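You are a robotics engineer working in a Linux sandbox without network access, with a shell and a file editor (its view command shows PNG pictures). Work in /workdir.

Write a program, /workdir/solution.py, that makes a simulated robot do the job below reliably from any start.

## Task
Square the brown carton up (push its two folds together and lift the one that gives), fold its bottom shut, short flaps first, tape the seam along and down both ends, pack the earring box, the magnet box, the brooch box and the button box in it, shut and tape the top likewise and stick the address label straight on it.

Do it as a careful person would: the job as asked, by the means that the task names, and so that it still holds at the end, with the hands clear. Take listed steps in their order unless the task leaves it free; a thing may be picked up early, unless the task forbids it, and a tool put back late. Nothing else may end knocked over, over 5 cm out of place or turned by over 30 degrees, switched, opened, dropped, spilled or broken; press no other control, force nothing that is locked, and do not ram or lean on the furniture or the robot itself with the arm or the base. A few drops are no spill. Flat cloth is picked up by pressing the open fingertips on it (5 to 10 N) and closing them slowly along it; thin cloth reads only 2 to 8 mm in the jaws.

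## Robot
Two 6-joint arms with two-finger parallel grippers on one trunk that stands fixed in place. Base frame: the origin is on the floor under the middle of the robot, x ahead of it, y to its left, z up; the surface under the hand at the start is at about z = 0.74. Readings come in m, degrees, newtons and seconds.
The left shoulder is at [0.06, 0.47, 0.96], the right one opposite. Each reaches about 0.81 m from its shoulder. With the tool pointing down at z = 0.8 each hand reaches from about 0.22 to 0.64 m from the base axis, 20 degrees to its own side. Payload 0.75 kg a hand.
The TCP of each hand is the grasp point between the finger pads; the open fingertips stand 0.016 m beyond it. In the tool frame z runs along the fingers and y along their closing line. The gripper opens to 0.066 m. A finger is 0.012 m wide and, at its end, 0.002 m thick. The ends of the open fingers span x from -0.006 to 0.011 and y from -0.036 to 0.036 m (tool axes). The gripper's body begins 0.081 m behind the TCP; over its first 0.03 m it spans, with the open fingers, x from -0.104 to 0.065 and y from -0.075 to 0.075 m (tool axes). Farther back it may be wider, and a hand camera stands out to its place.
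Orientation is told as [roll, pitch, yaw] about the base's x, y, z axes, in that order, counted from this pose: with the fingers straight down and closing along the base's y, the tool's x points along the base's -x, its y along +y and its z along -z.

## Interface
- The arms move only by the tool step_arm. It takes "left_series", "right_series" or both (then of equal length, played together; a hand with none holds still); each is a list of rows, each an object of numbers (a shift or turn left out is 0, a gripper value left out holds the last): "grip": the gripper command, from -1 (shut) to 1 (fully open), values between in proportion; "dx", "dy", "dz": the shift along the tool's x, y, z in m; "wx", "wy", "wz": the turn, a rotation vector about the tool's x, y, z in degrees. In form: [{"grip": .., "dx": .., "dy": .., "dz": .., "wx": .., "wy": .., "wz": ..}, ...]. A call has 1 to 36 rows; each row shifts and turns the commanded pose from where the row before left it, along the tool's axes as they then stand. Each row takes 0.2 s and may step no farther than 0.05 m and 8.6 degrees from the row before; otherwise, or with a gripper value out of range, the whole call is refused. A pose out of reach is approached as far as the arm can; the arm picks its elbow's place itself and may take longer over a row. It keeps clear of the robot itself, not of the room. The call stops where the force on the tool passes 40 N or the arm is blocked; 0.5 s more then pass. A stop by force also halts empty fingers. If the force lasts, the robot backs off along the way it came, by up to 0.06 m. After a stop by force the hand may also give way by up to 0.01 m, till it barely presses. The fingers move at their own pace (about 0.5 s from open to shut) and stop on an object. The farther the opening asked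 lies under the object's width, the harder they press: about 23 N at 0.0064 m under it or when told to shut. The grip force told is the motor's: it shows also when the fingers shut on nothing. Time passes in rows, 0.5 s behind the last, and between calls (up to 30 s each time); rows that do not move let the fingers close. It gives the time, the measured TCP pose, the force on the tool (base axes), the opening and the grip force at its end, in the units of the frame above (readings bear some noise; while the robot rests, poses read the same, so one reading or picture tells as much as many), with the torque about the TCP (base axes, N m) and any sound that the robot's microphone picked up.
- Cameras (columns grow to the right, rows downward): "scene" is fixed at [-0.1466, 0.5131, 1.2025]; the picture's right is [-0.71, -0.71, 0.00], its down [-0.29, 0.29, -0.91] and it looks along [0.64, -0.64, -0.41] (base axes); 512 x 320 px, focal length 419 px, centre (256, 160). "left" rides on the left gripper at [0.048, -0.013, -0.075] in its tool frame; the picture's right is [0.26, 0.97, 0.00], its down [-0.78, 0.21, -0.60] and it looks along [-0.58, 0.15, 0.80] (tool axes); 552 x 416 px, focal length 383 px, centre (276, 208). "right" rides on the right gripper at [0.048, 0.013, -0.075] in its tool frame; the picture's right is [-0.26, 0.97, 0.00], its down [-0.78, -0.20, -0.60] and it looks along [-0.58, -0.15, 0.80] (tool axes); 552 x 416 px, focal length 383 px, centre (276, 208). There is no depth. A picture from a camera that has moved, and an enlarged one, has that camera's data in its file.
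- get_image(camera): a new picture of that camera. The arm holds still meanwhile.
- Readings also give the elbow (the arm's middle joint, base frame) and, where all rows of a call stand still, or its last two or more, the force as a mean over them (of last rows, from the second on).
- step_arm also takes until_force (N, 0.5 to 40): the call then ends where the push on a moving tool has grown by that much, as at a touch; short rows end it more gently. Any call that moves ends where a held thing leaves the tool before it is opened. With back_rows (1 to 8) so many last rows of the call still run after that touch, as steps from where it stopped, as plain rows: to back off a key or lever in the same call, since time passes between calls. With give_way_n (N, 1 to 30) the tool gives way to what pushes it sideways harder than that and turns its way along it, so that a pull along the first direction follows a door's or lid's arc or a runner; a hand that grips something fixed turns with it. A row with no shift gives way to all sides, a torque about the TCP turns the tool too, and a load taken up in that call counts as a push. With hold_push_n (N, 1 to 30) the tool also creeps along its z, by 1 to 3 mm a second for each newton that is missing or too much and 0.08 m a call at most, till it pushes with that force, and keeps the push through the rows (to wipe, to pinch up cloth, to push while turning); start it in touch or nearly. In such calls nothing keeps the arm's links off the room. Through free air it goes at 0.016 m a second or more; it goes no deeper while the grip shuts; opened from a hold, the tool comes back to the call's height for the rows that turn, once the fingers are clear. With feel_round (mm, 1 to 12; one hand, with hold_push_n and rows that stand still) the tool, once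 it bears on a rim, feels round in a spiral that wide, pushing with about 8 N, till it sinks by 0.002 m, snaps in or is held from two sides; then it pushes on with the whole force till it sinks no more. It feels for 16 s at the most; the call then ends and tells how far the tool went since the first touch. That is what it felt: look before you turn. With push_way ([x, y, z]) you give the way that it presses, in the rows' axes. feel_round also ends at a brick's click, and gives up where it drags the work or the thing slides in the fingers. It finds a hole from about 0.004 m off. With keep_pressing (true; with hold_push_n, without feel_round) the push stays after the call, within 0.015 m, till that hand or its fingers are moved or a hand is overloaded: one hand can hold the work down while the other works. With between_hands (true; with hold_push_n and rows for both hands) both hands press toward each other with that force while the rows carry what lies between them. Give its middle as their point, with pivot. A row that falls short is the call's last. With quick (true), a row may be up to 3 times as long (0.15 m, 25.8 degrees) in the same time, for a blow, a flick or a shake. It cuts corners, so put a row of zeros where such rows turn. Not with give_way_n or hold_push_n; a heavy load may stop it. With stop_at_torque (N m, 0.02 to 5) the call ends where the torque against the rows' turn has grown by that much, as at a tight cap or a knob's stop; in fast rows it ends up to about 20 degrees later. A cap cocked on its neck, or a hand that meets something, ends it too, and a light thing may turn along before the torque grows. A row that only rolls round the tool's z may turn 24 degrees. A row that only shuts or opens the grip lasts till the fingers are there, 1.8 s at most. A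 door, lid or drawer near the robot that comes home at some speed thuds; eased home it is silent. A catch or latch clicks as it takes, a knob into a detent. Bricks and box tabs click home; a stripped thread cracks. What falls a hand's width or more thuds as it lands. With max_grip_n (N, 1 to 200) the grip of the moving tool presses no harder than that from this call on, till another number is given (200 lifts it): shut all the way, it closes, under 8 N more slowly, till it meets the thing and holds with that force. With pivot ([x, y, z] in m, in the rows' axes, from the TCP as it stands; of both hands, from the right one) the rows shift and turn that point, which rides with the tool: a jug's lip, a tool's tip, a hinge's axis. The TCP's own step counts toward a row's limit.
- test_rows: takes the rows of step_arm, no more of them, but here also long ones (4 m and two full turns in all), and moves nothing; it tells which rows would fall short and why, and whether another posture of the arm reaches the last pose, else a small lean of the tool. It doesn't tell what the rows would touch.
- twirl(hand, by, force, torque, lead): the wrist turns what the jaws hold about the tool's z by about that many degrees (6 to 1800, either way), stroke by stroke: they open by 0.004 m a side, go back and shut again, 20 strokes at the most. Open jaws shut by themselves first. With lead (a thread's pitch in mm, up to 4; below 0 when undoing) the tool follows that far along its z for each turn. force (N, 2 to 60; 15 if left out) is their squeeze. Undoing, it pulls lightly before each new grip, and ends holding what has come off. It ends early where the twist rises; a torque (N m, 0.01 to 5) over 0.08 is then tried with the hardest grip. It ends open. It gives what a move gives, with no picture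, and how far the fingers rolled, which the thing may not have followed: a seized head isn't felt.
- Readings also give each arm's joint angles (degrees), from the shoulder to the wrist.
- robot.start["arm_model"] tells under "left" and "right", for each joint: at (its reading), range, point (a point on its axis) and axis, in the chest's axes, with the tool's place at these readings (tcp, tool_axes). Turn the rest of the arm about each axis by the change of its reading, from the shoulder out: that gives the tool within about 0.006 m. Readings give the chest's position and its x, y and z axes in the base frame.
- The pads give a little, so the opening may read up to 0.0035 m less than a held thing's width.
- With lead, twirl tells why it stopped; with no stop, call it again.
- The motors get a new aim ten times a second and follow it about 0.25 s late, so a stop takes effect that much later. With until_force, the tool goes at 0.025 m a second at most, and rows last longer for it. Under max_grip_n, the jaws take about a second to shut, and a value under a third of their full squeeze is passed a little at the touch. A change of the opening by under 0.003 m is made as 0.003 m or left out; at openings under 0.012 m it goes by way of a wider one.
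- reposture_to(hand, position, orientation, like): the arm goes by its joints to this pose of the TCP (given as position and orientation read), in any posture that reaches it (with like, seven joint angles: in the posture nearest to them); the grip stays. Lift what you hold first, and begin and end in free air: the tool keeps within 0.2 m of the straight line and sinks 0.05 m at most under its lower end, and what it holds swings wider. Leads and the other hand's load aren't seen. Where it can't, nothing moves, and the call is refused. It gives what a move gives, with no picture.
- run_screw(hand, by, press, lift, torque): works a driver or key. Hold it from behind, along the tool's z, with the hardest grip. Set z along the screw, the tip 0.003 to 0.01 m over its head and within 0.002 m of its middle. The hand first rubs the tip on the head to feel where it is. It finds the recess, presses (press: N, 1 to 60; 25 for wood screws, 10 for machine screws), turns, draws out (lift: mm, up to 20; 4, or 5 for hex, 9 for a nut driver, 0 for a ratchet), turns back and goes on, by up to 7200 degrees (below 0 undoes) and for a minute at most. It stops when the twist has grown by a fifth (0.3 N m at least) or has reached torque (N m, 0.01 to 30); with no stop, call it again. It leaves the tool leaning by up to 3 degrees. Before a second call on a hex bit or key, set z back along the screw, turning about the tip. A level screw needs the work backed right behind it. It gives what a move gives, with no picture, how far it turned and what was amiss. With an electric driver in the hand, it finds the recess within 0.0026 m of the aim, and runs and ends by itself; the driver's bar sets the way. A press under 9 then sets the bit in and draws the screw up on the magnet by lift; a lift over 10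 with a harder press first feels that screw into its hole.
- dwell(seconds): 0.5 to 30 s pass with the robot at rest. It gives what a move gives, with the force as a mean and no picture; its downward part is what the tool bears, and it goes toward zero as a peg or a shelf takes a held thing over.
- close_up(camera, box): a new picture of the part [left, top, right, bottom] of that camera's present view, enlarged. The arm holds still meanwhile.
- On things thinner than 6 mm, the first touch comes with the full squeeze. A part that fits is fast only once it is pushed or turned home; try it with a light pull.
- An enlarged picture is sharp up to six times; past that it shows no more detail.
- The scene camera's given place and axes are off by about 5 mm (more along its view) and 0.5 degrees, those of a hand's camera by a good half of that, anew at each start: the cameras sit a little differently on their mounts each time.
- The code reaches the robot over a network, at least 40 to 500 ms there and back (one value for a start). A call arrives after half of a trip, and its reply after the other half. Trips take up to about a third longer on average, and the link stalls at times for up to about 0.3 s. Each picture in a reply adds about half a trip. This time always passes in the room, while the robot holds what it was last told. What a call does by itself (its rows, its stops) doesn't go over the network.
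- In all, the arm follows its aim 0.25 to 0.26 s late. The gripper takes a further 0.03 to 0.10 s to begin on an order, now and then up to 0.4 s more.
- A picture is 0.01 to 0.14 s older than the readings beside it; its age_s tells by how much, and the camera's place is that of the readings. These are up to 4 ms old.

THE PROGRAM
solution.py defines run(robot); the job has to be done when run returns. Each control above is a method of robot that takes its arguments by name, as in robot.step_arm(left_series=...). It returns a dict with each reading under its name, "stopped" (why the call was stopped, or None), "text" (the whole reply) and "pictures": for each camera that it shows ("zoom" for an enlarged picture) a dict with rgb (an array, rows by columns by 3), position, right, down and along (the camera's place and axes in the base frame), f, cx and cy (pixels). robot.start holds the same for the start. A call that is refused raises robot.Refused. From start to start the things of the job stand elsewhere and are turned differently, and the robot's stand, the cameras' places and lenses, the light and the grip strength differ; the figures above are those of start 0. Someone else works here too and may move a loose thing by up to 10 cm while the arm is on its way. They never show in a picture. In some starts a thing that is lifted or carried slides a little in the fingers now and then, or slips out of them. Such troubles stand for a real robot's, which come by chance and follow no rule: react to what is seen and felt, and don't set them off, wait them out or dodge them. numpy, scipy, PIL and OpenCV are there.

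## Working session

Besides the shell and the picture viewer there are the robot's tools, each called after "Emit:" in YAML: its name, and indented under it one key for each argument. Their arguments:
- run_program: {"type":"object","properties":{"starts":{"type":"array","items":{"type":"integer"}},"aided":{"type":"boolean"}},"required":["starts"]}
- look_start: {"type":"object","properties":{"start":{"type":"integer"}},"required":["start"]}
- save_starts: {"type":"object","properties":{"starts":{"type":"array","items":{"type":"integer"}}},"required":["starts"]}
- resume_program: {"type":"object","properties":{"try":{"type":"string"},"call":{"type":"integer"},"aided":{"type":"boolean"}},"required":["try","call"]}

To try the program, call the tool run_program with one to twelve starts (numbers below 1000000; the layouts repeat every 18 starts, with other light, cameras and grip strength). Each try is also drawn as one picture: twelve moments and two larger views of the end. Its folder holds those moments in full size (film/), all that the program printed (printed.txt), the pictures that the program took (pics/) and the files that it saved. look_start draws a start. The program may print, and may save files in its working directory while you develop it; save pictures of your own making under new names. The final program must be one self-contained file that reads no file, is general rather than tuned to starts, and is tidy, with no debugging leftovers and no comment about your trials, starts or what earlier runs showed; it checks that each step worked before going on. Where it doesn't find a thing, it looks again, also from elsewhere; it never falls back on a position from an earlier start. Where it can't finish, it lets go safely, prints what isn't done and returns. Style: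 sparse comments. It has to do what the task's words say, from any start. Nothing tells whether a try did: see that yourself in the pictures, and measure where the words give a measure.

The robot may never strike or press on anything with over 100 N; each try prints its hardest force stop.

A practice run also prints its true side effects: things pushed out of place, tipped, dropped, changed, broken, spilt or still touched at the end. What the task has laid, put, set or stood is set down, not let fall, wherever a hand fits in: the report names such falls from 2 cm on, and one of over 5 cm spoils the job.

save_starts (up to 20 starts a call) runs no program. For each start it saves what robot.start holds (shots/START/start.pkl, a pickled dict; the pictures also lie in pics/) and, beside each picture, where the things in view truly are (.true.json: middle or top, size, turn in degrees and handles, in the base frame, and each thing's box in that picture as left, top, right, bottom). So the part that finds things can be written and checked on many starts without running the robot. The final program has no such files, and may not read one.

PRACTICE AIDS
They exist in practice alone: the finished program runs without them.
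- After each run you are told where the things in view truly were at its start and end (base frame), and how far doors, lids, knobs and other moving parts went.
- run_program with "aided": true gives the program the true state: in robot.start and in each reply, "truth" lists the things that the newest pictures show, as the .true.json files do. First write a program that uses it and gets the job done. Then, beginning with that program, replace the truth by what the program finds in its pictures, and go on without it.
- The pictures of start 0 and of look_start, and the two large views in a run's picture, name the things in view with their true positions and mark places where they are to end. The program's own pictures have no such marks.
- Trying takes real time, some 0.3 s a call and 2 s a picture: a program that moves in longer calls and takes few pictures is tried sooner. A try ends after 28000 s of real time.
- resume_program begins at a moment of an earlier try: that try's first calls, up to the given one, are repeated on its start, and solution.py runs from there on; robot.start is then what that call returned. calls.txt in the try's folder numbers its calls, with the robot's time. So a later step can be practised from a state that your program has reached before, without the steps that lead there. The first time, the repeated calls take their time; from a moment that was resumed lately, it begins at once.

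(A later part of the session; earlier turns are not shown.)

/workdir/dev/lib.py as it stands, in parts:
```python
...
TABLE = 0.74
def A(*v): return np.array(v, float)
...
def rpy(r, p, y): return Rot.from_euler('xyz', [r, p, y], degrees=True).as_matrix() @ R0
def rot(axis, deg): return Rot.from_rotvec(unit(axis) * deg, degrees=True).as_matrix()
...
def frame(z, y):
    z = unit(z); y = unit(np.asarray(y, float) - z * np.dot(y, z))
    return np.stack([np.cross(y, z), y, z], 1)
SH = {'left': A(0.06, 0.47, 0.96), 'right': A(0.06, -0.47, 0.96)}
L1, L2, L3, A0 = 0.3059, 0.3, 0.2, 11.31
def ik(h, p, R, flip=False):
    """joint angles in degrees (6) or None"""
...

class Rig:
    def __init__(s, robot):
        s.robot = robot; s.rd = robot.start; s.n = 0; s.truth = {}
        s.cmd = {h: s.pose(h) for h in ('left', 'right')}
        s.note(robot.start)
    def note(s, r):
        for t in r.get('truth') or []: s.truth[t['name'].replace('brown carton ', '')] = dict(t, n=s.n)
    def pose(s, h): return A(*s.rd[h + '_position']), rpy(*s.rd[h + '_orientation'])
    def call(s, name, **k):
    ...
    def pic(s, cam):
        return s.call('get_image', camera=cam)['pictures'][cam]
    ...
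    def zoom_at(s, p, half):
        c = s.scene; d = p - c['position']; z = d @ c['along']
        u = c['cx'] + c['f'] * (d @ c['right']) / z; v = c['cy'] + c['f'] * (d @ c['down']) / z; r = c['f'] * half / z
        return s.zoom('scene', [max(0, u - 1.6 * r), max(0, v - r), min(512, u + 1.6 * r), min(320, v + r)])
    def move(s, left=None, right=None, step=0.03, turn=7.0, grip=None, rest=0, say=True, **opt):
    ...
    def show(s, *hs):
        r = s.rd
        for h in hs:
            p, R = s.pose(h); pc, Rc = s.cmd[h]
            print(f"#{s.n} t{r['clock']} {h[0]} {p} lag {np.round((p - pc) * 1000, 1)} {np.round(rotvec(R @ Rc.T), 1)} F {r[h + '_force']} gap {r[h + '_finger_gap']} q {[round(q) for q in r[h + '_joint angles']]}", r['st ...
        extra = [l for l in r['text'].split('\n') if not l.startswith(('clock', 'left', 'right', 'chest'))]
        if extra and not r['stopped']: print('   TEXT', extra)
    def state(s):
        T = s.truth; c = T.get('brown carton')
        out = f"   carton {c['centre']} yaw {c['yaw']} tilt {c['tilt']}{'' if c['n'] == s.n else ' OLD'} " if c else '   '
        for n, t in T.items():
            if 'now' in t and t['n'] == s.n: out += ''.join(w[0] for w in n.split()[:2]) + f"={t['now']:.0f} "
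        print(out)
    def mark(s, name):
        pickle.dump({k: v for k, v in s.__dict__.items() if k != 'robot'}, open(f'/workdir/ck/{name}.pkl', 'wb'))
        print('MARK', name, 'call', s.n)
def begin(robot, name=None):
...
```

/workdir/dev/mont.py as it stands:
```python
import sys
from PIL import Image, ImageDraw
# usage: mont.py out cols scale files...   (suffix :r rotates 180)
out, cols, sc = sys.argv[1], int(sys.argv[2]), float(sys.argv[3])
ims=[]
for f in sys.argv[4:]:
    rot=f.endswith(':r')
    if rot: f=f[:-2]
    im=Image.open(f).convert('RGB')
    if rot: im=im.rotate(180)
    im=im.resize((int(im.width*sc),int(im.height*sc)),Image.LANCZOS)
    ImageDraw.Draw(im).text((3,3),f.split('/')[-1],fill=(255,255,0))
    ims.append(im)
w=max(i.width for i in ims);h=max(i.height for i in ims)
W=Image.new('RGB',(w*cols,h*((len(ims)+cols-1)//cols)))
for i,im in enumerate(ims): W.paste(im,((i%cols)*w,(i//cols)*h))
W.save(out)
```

```bash
cd /workdir; R=runs/005_start1; grep -v TEXT $R/printed.txt | cut -c1-230 | head -34; P=$R/pics; python3 dev/mont.py tmp/m.png 3 1.0 $(ls $P/0*.png | tail -6)
```

```text
#1 t3.7 l [0.4392 0.1159 0.8341] lag [-3.4  1.8  1.1] [0.4 0.1 0. ] F [-10.4, 7.2, 2.2] gap 0.053 q [37, 35, 0, 84, 22, 53, -72]  
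#1 t3.7 r [ 0.393  -0.3009  0.841 ] lag [1.9 4.1 8. ] [ 1.1 -0.9  0.2] F [1.7, -0.2, 5.7] gap 0.053 q [17, 13, 0, 122, 31, 40, -89]  
#2 t5.4 l [0.4444 0.1126 0.779 ] lag [ 1.8 -1.5  6. ] [-0.3 -0.5  0. ] F [4.8, -3.1, 3.8] gap 0.053 q [36, 42, 0, 85, 24, 46, -77]  
#2 t5.4 r [ 0.3944 -0.3004  0.7792] lag [3.3 4.6 6.2] [ 1.2 -0.7  0.2] F [1.1, 0.7, 5.2] gap 0.053 q [17, 23, 0, 123, 40, 31, -100]  
#4 t7.5 l [0.4418 0.1144 0.7706] lag [ 0.5 -1.2  1.6] [ 0.2 -0.3 -0.1] F [-4.2, 2.9, 3.5] gap 0.053 q [36, 43, 0, 85, 24, 46, -77]  
#4 t7.5 r [ 0.3912 -0.3056  0.7722] lag [5.4 5.  6.2] [ 1.1 -1.  -0.2] F [1.8, 0.4, 3.5] gap 0.053 q [17, 23, 0, 124, 37, 30, -98]  
#5 t8.5 l [0.4411 0.1151 0.7681] lag [-0.2 -0.5  3.1] [ 0.4 -0.1 -0.2] F [-5.9, 3.1, 3.4] gap 0.053 q [36, 43, 0, 85, 24, 46, -77]  
#5 t8.5 r [ 0.39   -0.3053  0.7689] lag [4.2 5.3 6.9] [ 1.2 -1.   0.2] F [2.4, 0.3, 4.5] gap 0.053 q [17, 24, 0, 124, 38, 30, -99]  
#6 t9.5 l [0.4403 0.1158 0.763 ] lag [-1.   0.2  2. ] [ 0.6  0.2 -0.2] F [-9.9, 7.7, 5.1] gap 0.053 q [36, 44, 0, 85, 24, 45, -77]  
#6 t9.5 r [ 0.3894 -0.3055  0.7654] lag [3.6 5.1 7.4] [ 1.2 -0.9  0.1] F [1.6, 0.3, 4.8] gap 0.053 q [17, 24, 0, 124, 39, 29, -100]  
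#7 t10.6 l [0.4409 0.1154 0.7629] lag [-0.4 -0.2  5.9] [ 0.4  0.  -0.3] F [-8.6, 7.1, 10.3] gap 0.0538 q [36, 44, 0, 84, 25, 45, -77]  
#7 t10.6 r [ 0.3894 -0.3055  0.7619] lag [3.6 5.1 7.9] [ 1.2 -1.   0.3] F [1.5, 1.7, 5.5] gap 0.053 q [17, 25, 0, 124, 40, 29, -101]  
#8 t11.6 l [0.4414 0.1154 0.7628] lag [ 0.1 -0.2  9.8] [ 0.3 -0.  -0.3] F [-11.9, 12.3, 16.6] gap 0.0542 q [36, 44, 0, 84, 25, 45, -78]  
#8 t11.6 r [ 0.3896 -0.3057  0.7606] lag [ 3.8  4.9 10.6] [ 1.4 -1.   0.2] F [-3.5, -2.7, 14.2] gap 0.0534 q [17, 25, 0, 124, 40, 29, -102]  
#9 t12.6 l [0.4418 0.1153 0.7628] lag [ 0.5 -0.3 13.8] [ 0.2 -0.  -0.3] F [-12.5, 12.9, 21.7] gap 0.0546 q [36, 44, 0, 84, 25, 45, -78]  
#9 t12.6 r [ 0.3901 -0.3058  0.7606] lag [ 4.3  4.8 14.6] [ 1.6 -1.1  0.2] F [-4.5, -7.0, 24.5] gap 0.0542 q [17, 25, 0, 124, 41, 29, -103]  
#10 t13.6 l [0.4423 0.1153 0.7627] lag [ 1.  -0.3 17.7] [-0.  -0.1 -0.3] F [-16.1, 16.7, 25.7] gap 0.0554 q [36, 44, 0, 84, 25, 45, -78]  
#10 t13.6 r [ 0.3906 -0.3059  0.7604] lag [ 4.8  4.7 18.4] [ 1.9 -1.3  0.2] F [-10.9, -11.0, 35.5] gap 0.055 q [16, 25, 0, 124, 42, 29, -103]  
#11 t14.6 l [0.4413 0.1154 0.7628] lag [0. 0. 0.] [0. 0. 0.] F [-1.0, 1.6, 4.5] gap 0.0538 q [36, 44, 0, 84, 25, 45, -78] stopped in row 1 (right hand): the force on the tool passed its limit at 40 N (the readings are from after t
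#11 t14.6 r [ 0.3899 -0.306   0.7608] lag [0. 0. 0.] [0. 0. 0.] F [-1.0, -3.0, 8.7] gap 0.0542 q [16, 25, 0, 124, 41, 29, -103] stopped in row 1 (right hand): the force on the tool passed its limit at 40 N (the readings are from a
#12 t15.6 l [0.4413 0.1154 0.7629] lag [0.  0.  4.1] [0. 0. 0.] F [-5.3, 5.0, 5.5] gap 0.0538 q [36, 44, 0, 84, 25, 46, -78]  
#12 t15.6 r [ 0.3898 -0.3058  0.7609] lag [-0.1  0.2  4.1] [-0.  -0.1  0.2] F [-2.9, -5.8, 14.9] gap 0.0542 q [16, 25, 0, 124, 42, 29, -104]  
#13 t16.6 l [0.442 0.115 0.763] lag [ 0.7 -0.4  8.2] [-0.1 -0.3 -0.1] F [-7.7, 7.9, 10.2] gap 0.0538 q [36, 44, 0, 84, 25, 45, -78]  
#13 t16.6 r [ 0.3902 -0.3056  0.761 ] lag [0.3 0.4 8.2] [ 0.2 -0.5  0.6] F [-6.8, -6.3, 20.4] gap 0.055 q [16, 25, 0, 124, 42, 29, -105]  
#14 t17.7 l [0.4428 0.1147 0.7629] lag [ 1.5 -0.7 12.1] [-0.3 -0.5 -0.3] F [-7.6, 7.0, 13.1] gap 0.0542 q [36, 44, 0, 84, 25, 45, -78]  
#14 t17.7 r [ 0.3909 -0.3059  0.7607] lag [ 1.   0.1 11.9] [ 0.4 -0.6  0.7] F [-12.1, -10.8, 30.5] gap 0.0554 q [16, 25, 0, 124, 43, 29, -105]  
tip [array([0.4413, 0.1037, 0.7499]), array([ 0.3922, -0.2947,  0.7479])]
#15 t18.7 l [0.4422 0.1149 0.7628] lag [ 0.9 -0.5 -2. ] [-0.2 -0.1  0.2] F [0.7, -1.7, 2.2] gap 0.053 q [36, 44, 0, 84, 25, 45, -78]  
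#15 t18.7 r [ 0.3898 -0.3061  0.7609] lag [-0.1 -0.1 -1.9] [-0.1  0.  -0.2] F [-1.2, 1.6, 0.6] gap 0.0538 q [16, 25, 0, 124, 41, 29, -103]  
   carton [0.426, -0.021, 0.742] yaw -97.0 tilt 0 fb=0 lb=0 bb=0 lw=2 bw=178 lt=0 ft=0 bt=0 rw=2 
MARK a call 18
#19 t21.3 l [0.4428 0.1148 0.7631] lag [ 2.   3.4 -1.7] [0.1 0.2 0. ] F [6.4, -0.6, 6.1] gap 0.0538 q [36, 44, 0, 84, 25, 45, -77]  
#19 t21.3 r [ 0.3894 -0.3055  0.761 ] lag [-1.  -3.5 -1.8] [ 0.   0.2 -0.3] F [-4.4, -1.2, -0.4] gap 0.0562 q [17, 25, 0, 124, 40, 29, -102]  
   carton [0.426, -0.021, 0.742] yaw -97.0 tilt 0 fb=0 lb=0 bb=0 lw=2 bw=178 lt=0 ft=0 bt=0 rw=2 
```

View /workdir/tmp/m.png

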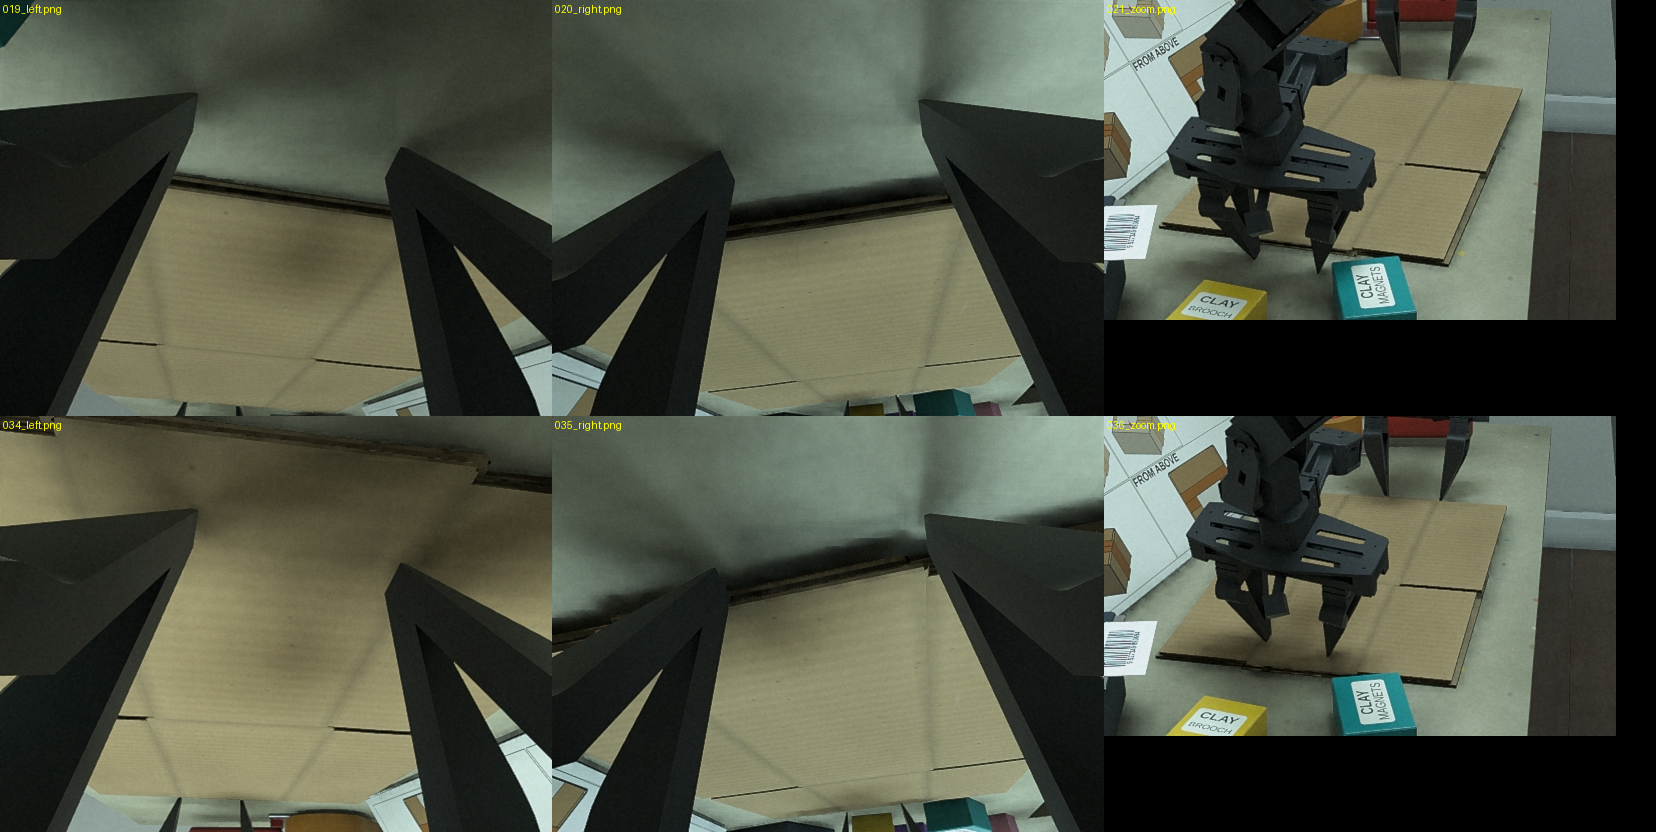

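```bash
cd /workdir; python3 - <<'EOF'
s=open('dev/lib.py').read()
s=s.replace("""extra = [l for l in r['text'].split('\\n') if not l.startswith(('clock', 'left', 'right', 'chest'))]""","""extra = [l for l in r['text'].split('\\n') if not l.startswith(('clock', 'left', 'right', 'chest', 'stops so far'))]""")
s=s.replace("""q {[round(q) for q in r[h + '_joint angles']]}", r['stopped'] or '', r.get('sound', ''))""","""" + (f" q {[round(q) for q in r[h + '_joint angles']]}" if s.showq else ''), (r['stopped'] or '')[:90])""")
s=s.replace("s.n = 0;","s.n = 0; s.showq = False;")
s=s.replace("class Rig:","""_log = open('log.txt', 'w') if '/runs/' in os.getcwd() else None
def print(*a, **k):
    import builtins
    builtins.print(*a, **k, file=_log, flush=True)
class Rig:""")
open('dev/lib.py','w').write(s)
EOF
cat > dev/L <<'EOF'
#!/bin/bash
# last run dir
ls -d /workdir/runs/* | sort -t/ -k4 -n | tail -${1:-1} | head -1
EOF
chmod +x dev/L
cat > solution.py <<'EOF'
import sys; sys.path.insert(0, '/workdir/dev')
from lib import *
def run(robot):
    g = begin(robot)
    c = g.truth['brown carton']; C = A(*c['centre']); C[2] = TABLE
    u = rot(Z, c['yaw']) @ X; v = np.cross(Z, u)
    t = np.radians(20); t2 = np.radians(30)
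    RL = frame(-Z * np.cos(t) + u * np.sin(t), -u); RR = frame(-Z * np.cos(t2) - u * np.sin(t2), -u)
    tipL = lambda p: (p - RL @ A(0.002, 0, 0.016), RL)
    tipR = lambda p, R=RR: (p - R @ A(0.002, 0, 0.016), R)
    pl = C - 0.105 * u; pr = C + 0.255 * u
    g.move(left=tipL(pl - 0.02 * u + 0.08 * Z), right=tipR(pr + 0.02 * u + 0.08 * Z), grip=-1)
    g.move(left=tipL(pl - 0.02 * u + 0.02 * Z), right=tipR(pr + 0.02 * u + 0.02 * Z), step=0.015)
    g.move(left=tipL(pl - 0.02 * u - 0.012 * Z), right=tipR(pr + 0.02 * u - 0.012 * Z), step=0.008)
    print('tip', [g.pose(h)[0] + g.pose(h)[1] @ A(0.002, 0, 0.016) for h in SH])
    g.move(left=(g.cmd['left'][0] + 0.004 * Z, RL), right=(g.cmd['right'][0] + 0.006 * Z, RR))
    g.move(left=(g.cmd['left'][0] + 0.012 * u, RL), right=(g.cmd['right'][0] - 0.012 * u, RR), step=0.004); g.state()
    g.pic('left'); g.pic('right'); g.zoom_at(C + 0.07 * u, 0.15); g.state()
    g.mark('a')
    for i in range(5):
        g.move(left=(g.cmd['left'][0] + 0.003 * u, RL), right=(g.cmd['right'][0] - 0.004 * u, RR)); g.state()
    g.pic('right')
    for i in range(8):
        g.move(right=(g.cmd['right'][0] + 0.005 * Z - 0.001 * u, RR)); g.state()
    g.pic('left'); g.pic('right'); g.zoom_at(C + 0.07 * u, 0.15); g.state()
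EOF
```

```text
(no output)
```

Emit:
run_program:
  starts: [1]
  aided: true

```text
start 1: the program ran to its end; ended at 26 s after 25 calls; force stops 1, the hardest at 40 N; side effects: none; picture: runs/006_start1/film.png
truly, at the start (base frame, m): brown carton middle [0.426, -0.021, 0.742], turned -97.0 degrees; earring box middle [0.309, 0.33, 0.753], turned -161.0 degrees; brown carton inside top [0.384, -0.016, 0.818], turned -97.0 degrees; magnet box middle [0.36, 0.175, 0.755], turned -72.0 degrees; brooch box middle [0.467, 0.209, 0.752], turned 169.0 degrees; button box middle [0.445, 0.319, 0.754], turned 4.0 degrees; address label middle [0.567, 0.21, 0.815], turned -76.0 degrees; brown carton front bottom flap middle [0.34, -0.011, 0.742], turned to 0.0 degrees (shut 90.0, open 0.0); brown carton left bottom flap middle [0.348, 0.018, 0.748], turned to 0.0 degrees (shut 90.0, open 0.0); brown carton back bottom flap middle [0.323, -0.16, 0.751], turned to 0.0 degrees (shut 90.0, open 0.0); brown carton left wall middle [0.43, 0.009, 0.748], turned to 2.0 degrees (shut 90.0, open 0.0); brown carton back wall middle [0.409, -0.17, 0.751], turned to 178.0 degrees (shut 90.0, open 0.0); brown carton left top flap middle [0.511, -0.001, 0.748], turned to 0.0 degrees (shut 90.0, open 0.0); brown carton front top flap middle [0.512, -0.031, 0.742], turned to 0.0 degrees (shut 90.0, open 0.0); brown carton back top flap middle [0.495, -0.18, 0.751], turned to 0.0 degrees (shut 90.0, open 0.0); carton leaflet middle [0.684, -0.096, 0.873], turned -101.0 degrees
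truly, at the end (base frame, m): brown carton middle [0.43, 0.001, 0.742], turned -97.0 degrees; earring box middle [0.309, 0.33, 0.753], turned -161.0 degrees; brown carton inside top [0.389, 0.006, 0.818], turned -97.0 degrees; magnet box middle [0.36, 0.175, 0.755], turned -72.0 degrees; brooch box middle [0.467, 0.209, 0.752], turned 169.0 degrees; button box middle [0.445, 0.319, 0.754], turned 4.0 degrees; address label middle [0.567, 0.21, 0.815], turned -76.0 degrees; brown carton left wall middle [0.434, 0.031, 0.748], turned to 2.0 degrees (shut 90.0, open 0.0); brown carton right wall middle [0.408, -0.178, 0.744], turned to 2.0 degrees (shut 90.0, open 0.0); brown carton left top flap middle [0.516, 0.02, 0.748], turned to 0.0 degrees (shut 90.0, open 0.0); brown carton left bottom flap middle [0.352, 0.041, 0.748], turned to 0.0 degrees (shut 90.0, open 0.0); brown carton front top flap middle [0.516, -0.01, 0.742], turned to 0.0 degrees (shut 90.0, open 0.0); brown carton back wall middle [0.412, -0.148, 0.751], turned to 178.0 degrees (shut 90.0, open 0.0); brown carton front bottom flap middle [0.345, 0.011, 0.742], turned to 0.0 degrees (shut 90.0, open 0.0); brown carton back bottom flap middle [0.326, -0.137, 0.751], turned to 0.0 degrees (shut 90.0, open 0.0); brown carton back top flap middle [0.498, -0.159, 0.751], turned to 0.0 degrees (shut 90.0, open 0.0)
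truly, parts that move: brown carton front bottom flap turns from 90 (shut) to 0 (open) degrees: 0 at the start, 0 to 0 on the way, 0 at the end; brown carton left bottom flap turns from 90 (shut) to 0 (open) degrees: 0 at the start, 0 to 0 on the way, 0 at the end; brown carton back bottom flap turns from 90 (shut) to 0 (open) degrees: 0 at the start, 0 to 0 on the way, 0 at the end; brown carton left wall turns from 90 (shut) to 0 (open) degrees: 2 at the start, 2 to 2 on the way, 2 at the end; brown carton back wall turns from 90 (shut) to 0 (open) degrees: 178 at the start, 178 to 178 on the way, 178 at the end; brown carton left top flap turns from 90 (shut) to 0 (open) degrees: 0 at the start, 0 to 0 on the way, 0 at the end; brown carton front top flap turns from 90 (shut) to 0 (open) degrees: 0 at the start, 0 to 0 on the way, 0 at the end; brown carton back top flap turns from 90 (shut) to 0 (open) degrees: 0 at the start, 0 to 0 on the way, 0 at the end
```

```bash
cd /workdir; R=$(dev/L); cut -c1-200 $R/log.txt; P=$R/pics; python3 dev/mont.py tmp/m.png 3 0.9 $(ls $P/0*.png | tail -6)
```

```text
#1 t3.1 l [0.4414 0.1065 0.8339] lag [-2.5 -1.8 -1.1] [ 0.3  0.3 -0.2] F [-10.7, 7.5, 2.4] gap 0.0  
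#1 t3.1 r [ 0.3957 -0.2993  0.8415] lag [2.2 2.8 7.6] [ 0.8 -0.8  0.4] F [2.1, 0.0, 5.3] gap 0.0  
#2 t4.7 l [0.4459 0.1054 0.78  ] lag [ 2.  -2.9  5. ] [-0.3 -0.5 -0.3] F [3.6, -2.4, 3.8] gap 0.0  
#2 t4.7 r [ 0.3963 -0.299   0.78  ] lag [2.8 3.1 6.1] [ 0.9 -0.8  0.1] F [-1.0, -0.6, 5.3] gap 0.0  
#3 t6.7 l [0.4454 0.1061 0.7597] lag [0. 0. 0.] [0. 0. 0.] F [-1.7, 3.1, 3.3] gap 0.0  stopped in row 4 (right hand): the force on the tool passed its limit at 40 N (the reading
#3 t6.7 r [ 0.3946 -0.2961  0.7587] lag [0. 0. 0.] [0. 0. 0.] F [1.0, 0.0, 2.1] gap 0.0  stopped in row 4 (right hand): the force on the tool passed its limit at 40 N (the reading
tip [array([0.4427, 0.1008, 0.7447]), array([ 0.3938, -0.2876,  0.745 ])]
#4 t7.7 l [0.4452 0.1062 0.7597] lag [-0.2  0.1 -4. ] [-0.1  0.1  0.5] F [-1.1, -0.6, -0.5] gap 0.0  
#4 t7.7 r [ 0.3924 -0.2989  0.7578] lag [-2.2 -2.8 -6.9] [ 0.1  0.6 -0.5] F [1.7, -0.1, -2.5] gap 0.0  
#5 t9.2 l [0.4455 0.0955 0.767 ] lag [1.6 1.3 3.3] [-0.  -0.4  0.2] F [-12.2, 9.5, 2.6] gap 0.0  
#5 t9.2 r [ 0.3909 -0.2883  0.7593] lag [-5.2 -4.1 -5.4] [-0.1  0.9  0. ] F [-3.9, -1.8, -1.0] gap 0.0  
   carton [0.426, -0.02, 0.742] yaw -97.0 tilt 0 fb=0 lb=0 bb=0 lw=2 bw=178 lt=0 ft=0 bt=0 
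   carton [0.426, -0.02, 0.742] yaw -97.0 tilt 0 fb=0 lb=0 bb=0 lw=2 bw=178 lt=0 ft=0 bt=0 rw=2 
MARK a call 8
#9 t11.8 l [0.446  0.0916 0.7676] lag [2.4 0.4 3.9] [-0.  -0.4  0.1] F [-11.4, 9.4, 2.7] gap 0.0  
#9 t11.8 r [ 0.3917 -0.2848  0.7602] lag [-4.8 -4.6 -4.5] [-0.1  0.7  0. ] F [-3.9, -2.3, -0.3] gap 0.0  
   carton [0.427, -0.017, 0.742] yaw -97.0 tilt 0 fb=0 lb=0 bb=0 lw=2 bw=178 lt=0 ft=0 bt=0 rw=2 
#10 t12.8 l [0.4453 0.0893 0.7679] lag [2.1 1.1 4.2] [-0.1 -0.5  0.1] F [-12.1, 9.5, 2.1] gap 0.0  
#10 t12.8 r [ 0.393  -0.2802  0.7611] lag [-4.  -4.  -3.6] [-0.1  0.6  0. ] F [-4.8, -2.3, 1.3] gap 0.0  
   carton [0.428, -0.012, 0.742] yaw -97.0 tilt 0 fb=0 lb=0 bb=0 lw=2 bw=178 lt=0 ft=0 bt=0 rw=2 
#11 t13.8 l [0.446  0.0871 0.7677] lag [3.2 1.8 4. ] [-0.1 -0.5  0.2] F [-12.4, 10.7, 2.9] gap 0.0  
#11 t13.8 r [ 0.3947 -0.2774  0.7623] lag [-2.8 -5.1 -2.4] [-0.1  0.4  0. ] F [-5.4, -3.1, 1.9] gap 0.0  
   carton [0.428, -0.009, 0.742] yaw -96.0 tilt 0 fb=0 lb=0 bb=0 lw=2 bw=178 lt=0 ft=0 bt=0 rw=2 
#12 t14.9 l [0.4451 0.0837 0.7681] lag [2.6 1.4 4.4] [-0.  -0.4  0.2] F [-11.5, 9.5, 4.2] gap 0.0  
#12 t14.9 r [ 0.3954 -0.2724  0.7637] lag [-2.6 -4.1 -1. ] [-0.1  0.2  0.1] F [-6.2, -3.3, 3.4] gap 0.0  
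   carton [0.429, -0.004, 0.742] yaw -97.0 tilt 0 fb=0 lb=0 bb=0 lw=2 bw=178 lt=0 ft=0 bt=0 rw=2 
#13 t15.9 l [0.4447 0.0806 0.7683] lag [2.6 1.3 4.6] [-0.2 -0.5  0.2] F [-11.4, 10.5, 2.5] gap 0.0  
#13 t15.9 r [ 0.3965 -0.268   0.7645] lag [-2.  -3.7 -0.2] [ 0.   0.1 -0. ] F [-6.1, -3.4, 2.8] gap 0.0  
   carton [0.43, 0.0, 0.742] yaw -97.0 tilt 0 fb=0 lb=0 bb=0 lw=2 bw=178 lt=0 ft=0 bt=0 rw=2 
#15 t17.4 r [ 0.3963 -0.2675  0.7644] lag [-2.3 -4.2 -5.3] [-0.3  0.5 -0.3] F [-4.4, -2.4, -1.0] gap 0.0  
   carton [0.43, 0.0, 0.742] yaw -97.0 tilt 0 fb=0 lb=0 bb=0 lw=2 bw=178 lt=0 ft=0 bt=0 rw=2 
#16 t18.4 r [ 0.3938 -0.2668  0.7643] lag [ -4.9  -4.4 -10.4] [-0.6  1.3 -0.2] F [-3.2, -1.4, -5.5] gap 0.0  
   carton [0.43, 0.001, 0.742] yaw -97.0 tilt 0 fb=0 lb=0 bb=0 lw=2 bw=178 lt=0 ft=0 bt=0 rw=2 
#17 t19.5 r [ 0.3929 -0.2666  0.7665] lag [ -6.   -5.2 -13.2] [-0.7  1.5 -0.2] F [0.6, -0.3, -8.4] gap 0.0  
   carton [0.43, 0.001, 0.742] yaw -97.0 tilt 0 fb=0 lb=0 bb=0 lw=2 bw=178 lt=0 ft=0 bt=0 rw=2 
#18 t20.5 r [ 0.3929 -0.2658  0.7717] lag [ -6.1  -5.4 -13. ] [-0.8  1.5 -0.1] F [0.7, 0.0, -8.5] gap 0.0  
   carton [0.43, 0.001, 0.742] yaw -97.0 tilt 0 fb=0 lb=0 bb=0 lw=2 bw=178 lt=0 ft=0 bt=0 rw=2 
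#19 t21.6 r [ 0.3934 -0.2649  0.7764] lag [ -5.7  -5.5 -13.3] [-0.8  1.6 -0.2] F [-1.3, -1.3, -7.6] gap 0.0  
   carton [0.43, 0.001, 0.742] yaw -97.0 tilt 0 fb=0 lb=0 bb=0 lw=2 bw=178 lt=0 ft=0 bt=0 rw=2 
#20 t22.6 r [ 0.3936 -0.2637  0.7819] lag [ -5.6  -5.3 -12.8] [-0.8  1.6 -0.2] F [-0.1, -0.7, -7.1] gap 0.0  
   carton [0.43, 0.001, 0.742] yaw -97.0 tilt 0 fb=0 lb=0 bb=0 lw=2 bw=178 lt=0 ft=0 bt=0 rw=2 
#21 t23.6 r [ 0.3938 -0.2626  0.7856] lag [ -5.6  -5.2 -14.1] [-0.8  1.7 -0.2] F [-0.6, -0.7, -7.2] gap 0.0  
   carton [0.43, 0.001, 0.742] yaw -97.0 tilt 0 fb=0 lb=0 bb=0 lw=2 bw=178 lt=0 ft=0 bt=0 rw=2 
#22 t24.6 r [ 0.3941 -0.2617  0.7906] lag [ -5.4  -5.3 -14.1] [-0.8  1.6 -0.1] F [-1.0, -0.4, -7.7] gap 0.0  
   carton [0.43, 0.001, 0.742] yaw -97.0 tilt 0 fb=0 lb=0 bb=0 lw=2 bw=178 lt=0 ft=0 bt=0 rw=2 
   carton [0.43, 0.001, 0.742] yaw -97.0 tilt 0 fb=0 lb=0 bb=0 lw=2 bw=178 lt=0 ft=0 bt=0 rw=2 
```

View /workdir/tmp/m.png

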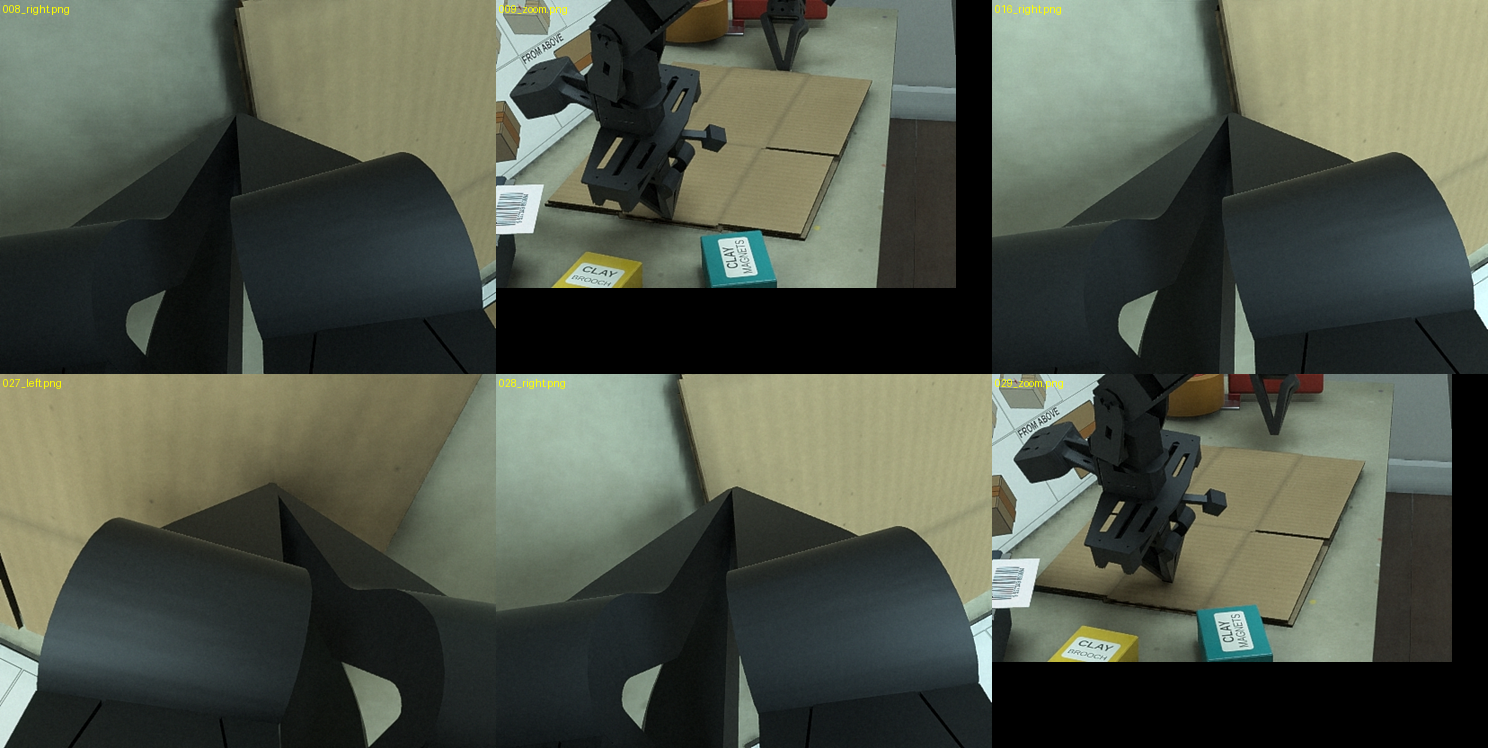

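```bash
cd /workdir; cat > solution.py <<'EOF'
import sys; sys.path.insert(0, '/workdir/dev')
from lib import *
def run(robot):
    g = begin(robot)
    rng = np.random.default_rng(int(g.rd['left_position'][0] * 1e4))
    data = []
    g.move(left=(A(0.33, 0.2, 1.05), rpy(0, 0, 0)), right=(A(0.33, -0.2, 1.05), rpy(0, 0, 0)), say=False)
    for i in range(24):
        goal = {}
        for h, sg in (('left', 1), ('right', -1)):
            while True:
                p = A(rng.uniform(0.3, 0.46), sg * rng.uniform(0.14, 0.36 if h == 'left' else 0.55), rng.uniform(0.92, 1.1))
                R = rpy(-sg * rng.uniform(-10, 45), rng.uniform(-35, 15), rng.uniform(-50, 50))
                q = ik(h, p, R)
                if q is not None and q[2] > 25 and q[4] > 25 and abs(q[5]) < 150: break
            goal[h] = (p, R)
        g.move(**goal, say=False)
        data.append((dict(g.cmd), {k: v for k, v in g.rd.items() if k not in ('pictures',)}))
        if i % 2 == 0:
            for h in SH: data.append((h, g.pic(h)))
        for j in range(2):
            g.move(**{h: (g.cmd[h][0] + rng.normal(0, 0.012, 3), rot(rng.normal(size=3), 2) @ g.cmd[h][1]) for h in SH}, say=False)
            data.append((dict(g.cmd), {k: v for k, v in g.rd.items() if k not in ('pictures',)}))
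    pickle.dump((robot.start, data), open('data.pkl', 'wb'))
EOF
```

```text
(no output)
```

Emit:
run_program:
  starts: [1,3]
  aided: true

```text
start 1: the program ran to its end; ended at 133 s after 97 calls; force stops 0; side effects: none; picture: runs/007_start1/film.png
truly, at the start (base frame, m): brown carton middle [0.426, -0.021, 0.742], turned -97.0 degrees; earring box middle [0.309, 0.33, 0.753], turned -161.0 degrees; brown carton inside top [0.384, -0.016, 0.818], turned -97.0 degrees; magnet box middle [0.36, 0.175, 0.755], turned -72.0 degrees; brooch box middle [0.467, 0.209, 0.752], turned 169.0 degrees; button box middle [0.445, 0.319, 0.754], turned 4.0 degrees; address label middle [0.567, 0.21, 0.815], turned -76.0 degrees; brown carton front bottom flap middle [0.34, -0.011, 0.742], turned to 0.0 degrees (shut 90.0, open 0.0); brown carton left bottom flap middle [0.348, 0.018, 0.748], turned to 0.0 degrees (shut 90.0, open 0.0); brown carton back bottom flap middle [0.323, -0.16, 0.751], turned to 0.0 degrees (shut 90.0, open 0.0); brown carton left wall middle [0.43, 0.009, 0.748], turned to 2.0 degrees (shut 90.0, open 0.0); brown carton back wall middle [0.409, -0.17, 0.751], turned to 178.0 degrees (shut 90.0, open 0.0); brown carton left top flap middle [0.511, -0.001, 0.748], turned to 0.0 degrees (shut 90.0, open 0.0); brown carton front top flap middle [0.512, -0.031, 0.742], turned to 0.0 degrees (shut 90.0, open 0.0); brown carton back top flap middle [0.495, -0.18, 0.751], turned to 0.0 degrees (shut 90.0, open 0.0); carton leaflet middle [0.684, -0.096, 0.873], turned -101.0 degrees
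truly, at the end (base frame, m): brown carton middle [0.426, -0.021, 0.742], turned -97.0 degrees; earring box middle [0.309, 0.33, 0.753], turned -161.0 degrees; brown carton inside top [0.384, -0.016, 0.818], turned -97.0 degrees; magnet box middle [0.36, 0.175, 0.755], turned -72.0 degrees; brooch box middle [0.467, 0.209, 0.752], turned 169.0 degrees; button box middle [0.445, 0.319, 0.754], turned 4.0 degrees; address label middle [0.567, 0.21, 0.815], turned -76.0 degrees; brown carton right bottom flap middle [0.324, -0.19, 0.744], turned to -0.0 degrees (shut 90.0, open 0.0); brown carton back wall middle [0.409, -0.17, 0.751], turned to 178.0 degrees (shut 90.0, open 0.0); brown carton back bottom flap middle [0.323, -0.16, 0.751], turned to 0.0 degrees (shut 90.0, open 0.0); brown carton back top flap middle [0.495, -0.18, 0.751], turned to 0.0 degrees (shut 90.0, open 0.0); red tape gun middle [0.496, -0.439, 0.769], turned 8.0 degrees; brown carton left bottom flap middle [0.348, 0.018, 0.748], turned to 0.0 degrees (shut 90.0, open 0.0); label feeder middle [0.593, 0.217, 0.777], turned -76.0 degrees; brown carton front bottom flap middle [0.34, -0.011, 0.742], turned to 0.0 degrees (shut 90.0, open 0.0); brown carton left wall middle [0.43, 0.009, 0.748], turned to 2.0 degrees (shut 90.0, open 0.0)
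truly, parts that move: brown carton front bottom flap turns from 90 (shut) to 0 (open) degrees: 0 at the start, 0 to 0 on the way, 0 at the end; brown carton left bottom flap turns from 90 (shut) to 0 (open) degrees: 0 at the start, 0 to 0 on the way, 0 at the end; brown carton back bottom flap turns from 90 (shut) to 0 (open) degrees: 0 at the start, 0 to 0 on the way, 0 at the end; brown carton left wall turns from 90 (shut) to 0 (open) degrees: 2 at the start, 2 to 2 on the way, 2 at the end; brown carton back wall turns from 90 (shut) to 0 (open) degrees: 178 at the start, 178 to 178 on the way, 178 at the end; brown carton left top flap turns from 90 (shut) to 0 (open) degrees: 0 at the start, 0 to 0 on the way, 0 at the end; brown carton front top flap turns from 90 (shut) to 0 (open) degrees: 0 at the start, 0 to 0 on the way, 0 at the end; brown carton back top flap turns from 90 (shut) to 0 (open) degrees: 0 at the start, 0 to 0 on the way, 0 at the end

start 3: the program ran to its end; ended at 106 s after 97 calls; force stops 0; side effects: none; picture: runs/007_start3/film.png
truly, at the start (base frame, m): brown carton middle [0.477, -0.15, 0.742], turned -105.0 degrees; earring box middle [0.54, 0.028, 0.753], turned 124.0 degrees; brown carton inside top [0.436, -0.139, 0.818], turned -105.0 degrees; magnet box middle [0.351, 0.196, 0.755], turned 19.0 degrees; brooch box middle [0.382, 0.037, 0.752], turned 137.0 degrees; button box middle [0.485, 0.216, 0.754], turned 89.0 degrees; address label middle [0.607, 0.178, 0.815], turned -100.0 degrees; brown carton left bottom flap middle [0.405, -0.099, 0.748], turned to 0.0 degrees (shut 90.0, open 0.0); brown carton front bottom flap middle [0.394, -0.127, 0.742], turned to 0.0 degrees (shut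 90.0, open 0.0); brown carton left wall middle [0.485, -0.121, 0.748], turned to 2.0 degrees (shut 90.0, open 0.0); brown carton back bottom flap middle [0.354, -0.272, 0.751], turned to 0.0 degrees (shut 90.0, open 0.0); brown carton back wall middle [0.438, -0.295, 0.751], turned to 178.0 degrees (shut 90.0, open 0.0); brown carton right bottom flap middle [0.35, -0.302, 0.744], turned to -0.0 degrees (shut 90.0, open 0.0); brown carton left top flap middle [0.564, -0.142, 0.748], turned to 0.0 degrees (shut 90.0, open 0.0); brown carton front top flap middle [0.56, -0.172, 0.742], turned to 0.0 degrees (shut 90.0, open 0.0); brown carton back top flap middle [0.521, -0.317, 0.751], turned to 0.0 degrees (shut 90.0, open 0.0)
truly, at the end (base frame, m): brown carton middle [0.477, -0.15, 0.742], turned -105.0 degrees; earring box middle [0.54, 0.028, 0.753], turned 124.0 degrees; brown carton inside top [0.436, -0.139, 0.818], turned -105.0 degrees; magnet box middle [0.351, 0.196, 0.755], turned 19.0 degrees; brooch box middle [0.382, 0.037, 0.752], turned 137.0 degrees; button box middle [0.485, 0.216, 0.754], turned 89.0 degrees; address label middle [0.607, 0.178, 0.815], turned -100.0 degrees; red tape gun middle [0.517, -0.554, 0.769], turned 7.0 degrees; brown carton right wall middle [0.43, -0.324, 0.744], turned to 2.0 degrees (shut 90.0, open 0.0); brown carton right top flap middle [0.509, -0.345, 0.744], turned to -0.0 degrees (shut 90.0, open 0.0); brown carton right bottom flap middle [0.35, -0.302, 0.744], turned to -0.0 degrees (shut 90.0, open 0.0); brown carton back wall middle [0.438, -0.295, 0.751], turned to 178.0 degrees (shut 90.0, open 0.0); brown carton back top flap middle [0.521, -0.317, 0.751], turned to 0.0 degrees (shut 90.0, open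 0.0); brown carton back bottom flap middle [0.354, -0.272, 0.751], turned to 0.0 degrees (shut 90.0, open 0.0); label feeder middle [0.633, 0.174, 0.777], turned -100.0 degrees; brown carton left bottom flap middle [0.405, -0.099, 0.748], turned to 0.0 degrees (shut 90.0, open 0.0)
truly, parts that move: brown carton left bottom flap turns from 90 (shut) to 0 (open) degrees: 0 at the start, 0 to 0 on the way, 0 at the end; brown carton front bottom flap turns from 90 (shut) to 0 (open) degrees: 0 at the start, 0 to 0 on the way, 0 at the end; brown carton left wall turns from 90 (shut) to 0 (open) degrees: 2 at the start, 2 to 2 on the way, 2 at the end; brown carton back bottom flap turns from 90 (shut) to 0 (open) degrees: 0 at the start, 0 to 0 on the way, 0 at the end; brown carton back wall turns from 90 (shut) to 0 (open) degrees: 178 at the start, 178 to 178 on the way, 178 at the end; brown carton right bottom flap turns from 90 (shut) to 0 (open) degrees: -0 at the start, -0 to -0 on the way, -0 at the end; brown carton left top flap turns from 90 (shut) to 0 (open) degrees: 0 at the start, 0 to 0 on the way, 0 at the end; brown carton front top flap turns from 90 (shut) to 0 (open) degrees: 0 at the start, 0 to 0 on the way, 0 at the end
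```

```bash
cd /workdir; python3 -c "import matplotlib; print(matplotlib.__version__)"; python3 -c "import cv2,scipy,numpy; print(cv2.__version__,scipy.__version__,numpy.__version__)"; cat > dev/plot.py <<'EOF'
import numpy as np, cv2
def scatter(panels, cols, out, w=300, h=220):
    rows=(len(panels)+cols-1)//cols
    I=np.full((rows*h,cols*w,3),255,np.uint8)
    for i,(title,series) in enumerate(panels):
        ox,oy=(i%cols)*w,(i//cols)*h
        xs=np.concatenate([np.ravel(s[0]) for s in series]);ys=np.concatenate([np.ravel(s[1]) for s in series])
        x0,x1,y0,y1=xs.min(),xs.max()+1e-9,ys.min(),ys.max()+1e-9
        f=lambda x,y:(int(ox+10+(x-x0)/(x1-x0)*(w-20)),int(oy+h-20-(y-y0)/(y1-y0)*(h-45)))
        cv2.rectangle(I,(ox,oy),(ox+w-1,oy+h-1),(200,200,200))
        if y0<0<y1: cv2.line(I,f(x0,0),f(x1,0),(180,180,180))
        if x0<0<x1: cv2.line(I,f(0,y0),f(0,y1),(180,180,180))
        for k,s in enumerate(series):
            for x,y in zip(np.ravel(s[0]),np.ravel(s[1])): cv2.circle(I,f(x,y),2,[(200,0,0),(0,0,200),(0,150,0),(0,150,200),(150,0,150),(0,0,0)][k%6],-1)
        cv2.putText(I,f'{title} y[{y0:.3g},{y1:.3g}]',(ox+3,oy+13),0,0.42,(0,0,0))
        cv2.putText(I,f'x[{x0:.3g},{x1:.3g}]',(ox+3,oy+h-4),0,0.42,(0,0,0))
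    cv2.imwrite(out,I)
EOF
python3 - <<'EOF'
import sys; sys.path.insert(0,'dev')
from lib import *
from plot import scatter
from builtins import print
P=[]
for run in ['007_start1','007_start3']:
    st,data=pickle.load(open(f'runs/{run}/data.pkl','rb'))
    D=[d for d in data if isinstance(d[0],dict)]
    for h in SH:
        qc=np.array([ik(h,*c[h]) for c,r in D]); qm=np.array([ik(h,A(*r[h+'_position']),rpy(*r[h+'_orientation'])) for c,r in D])
        for j in range(6):
            x=np.clip(qc[1:,j]-qm[:-1,j],-8,8); y=(qm-qc)[1:,j]
            P.append((f'{run[-1]}{h[0]} j{j}',[(x[0::3],y[0::3]),(x[1::3],y[1::3]),(x[2::3],y[2::3])]))
scatter(P,6,'tmp/m.png',260,200)
EOF
```

```text
4.12.0 1.16.1 2.3.5Traceback (most recent call last):
  File "<string>", line 1, in <module>
    import matplotlib; print(matplotlib.__version__)
    ^^^^^^^^^^^^^^^^^
ModuleNotFoundError: No module named 'matplotlib'
```

View /workdir/tmp/m.png

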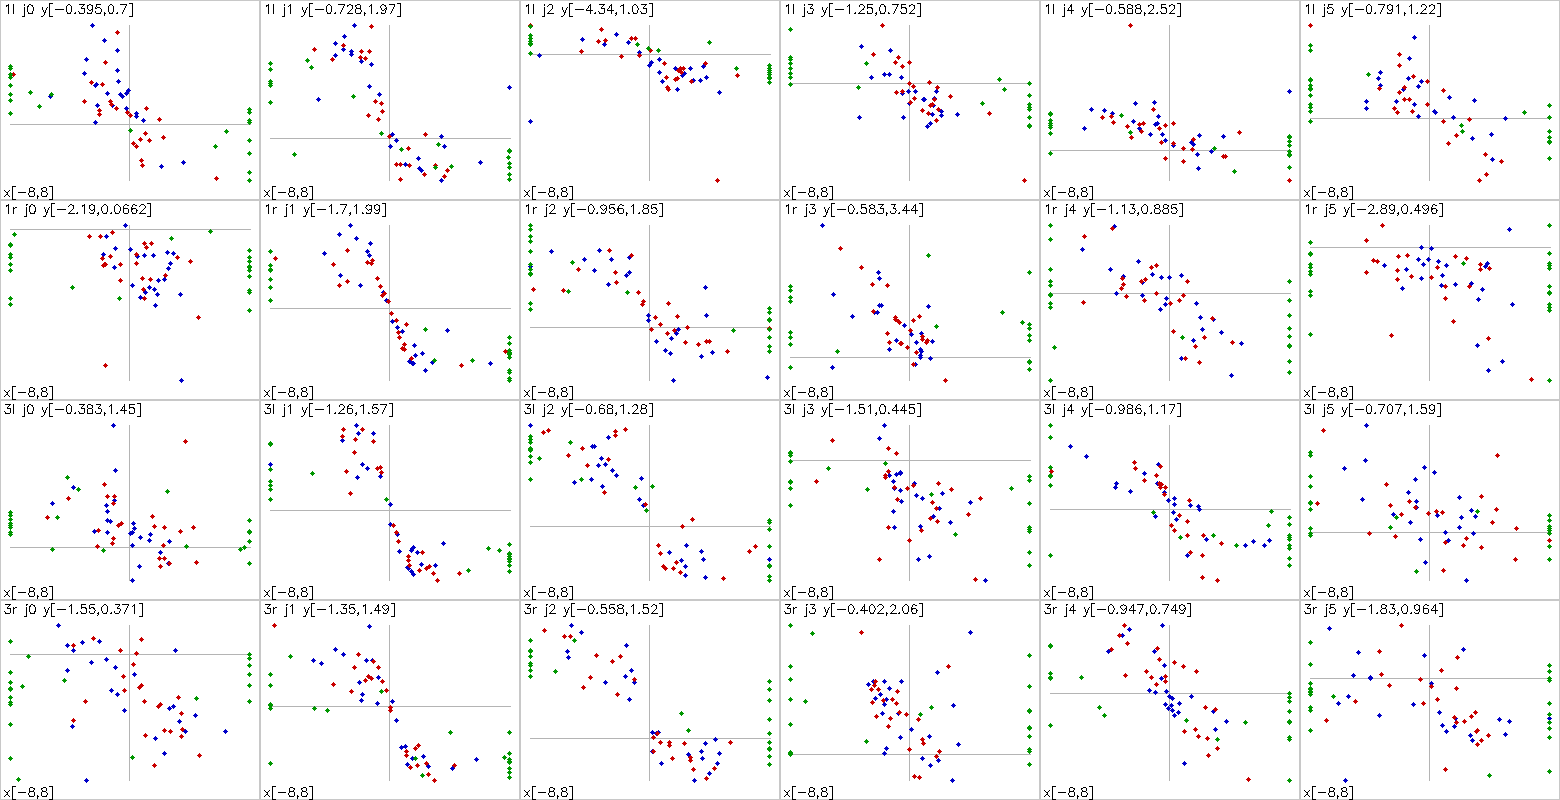

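```bash
cd /workdir; cat >> dev/lib.py <<'EOF'

def fk(h, q):
    """tool pose, and each joint's axis and point"""
    R = rot(Z, q[0]); ax = [Z, R @ Y]; pt = [SH[h], SH[h]]
    E = SH[h] + R @ rot(Y, q[1] + A0) @ (L1 * Z)
    F = R @ rot(Y, q[1] + q[2] - 90); W = E + F @ (L2 * X)
    F2 = F @ rot(X, q[3]); F3 = F2 @ rot(Y, q[4]); T = F3 @ rot(X, q[5]) @ rot(Y, 90)
    ax += [R @ Y, F @ X, F2 @ Y, F3 @ X]; pt += [E, W, W, W]
    return W + L3 * T[:, 2], T, np.array(ax), np.array(pt)
def jac(h, q):
    p, R, ax, pt = fk(h, q)
    return np.concatenate([np.cross(ax, p - pt), ax], 1).T
EOF
python3 - <<'EOF'
import sys; sys.path.insert(0,'dev')
from lib import *
from plot import scatter
from builtins import print
P=[]
for run in ['007_start1','007_start3']:
    st,data=pickle.load(open(f'runs/{run}/data.pkl','rb'))
    D=[d for d in data if isinstance(d[0],dict)]
    for h in SH:
        qc=np.array([ik(h,*c[h]) for c,r in D]); qm=np.array([ik(h,A(*r[h+'_position']),rpy(*r[h+'_orientation'])) for c,r in D])
        tau=np.array([jac(h,q).T@np.r_[r[h+'_force'],r[h+'_torque']] for q,(c,r) in zip(qm,D)])
        print(fk(h,qm[0])[0],D[0][1][h+'_position'])
        for j in range(6):
            x=tau[:,j]; y=(qm-qc)[:,j]
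            P.append((f'{run[-1]}{h[0]} j{j}',[(x[0:24],y[0:24]),(x[24:48],y[24:48]),(x[48:],y[48:])]))
scatter(P,6,'tmp/m.png',260,200)
EOF
```

```text
[0.4349 0.3269 0.997 ] [0.4349, 0.3269, 0.997]
[ 0.4348 -0.4976  1.0445] [0.4348, -0.4976, 1.0445]
[0.3224 0.3603 1.0804] [0.3224, 0.3603, 1.0804]
[ 0.3849 -0.281   1.076 ] [0.3849, -0.281, 1.076]
```

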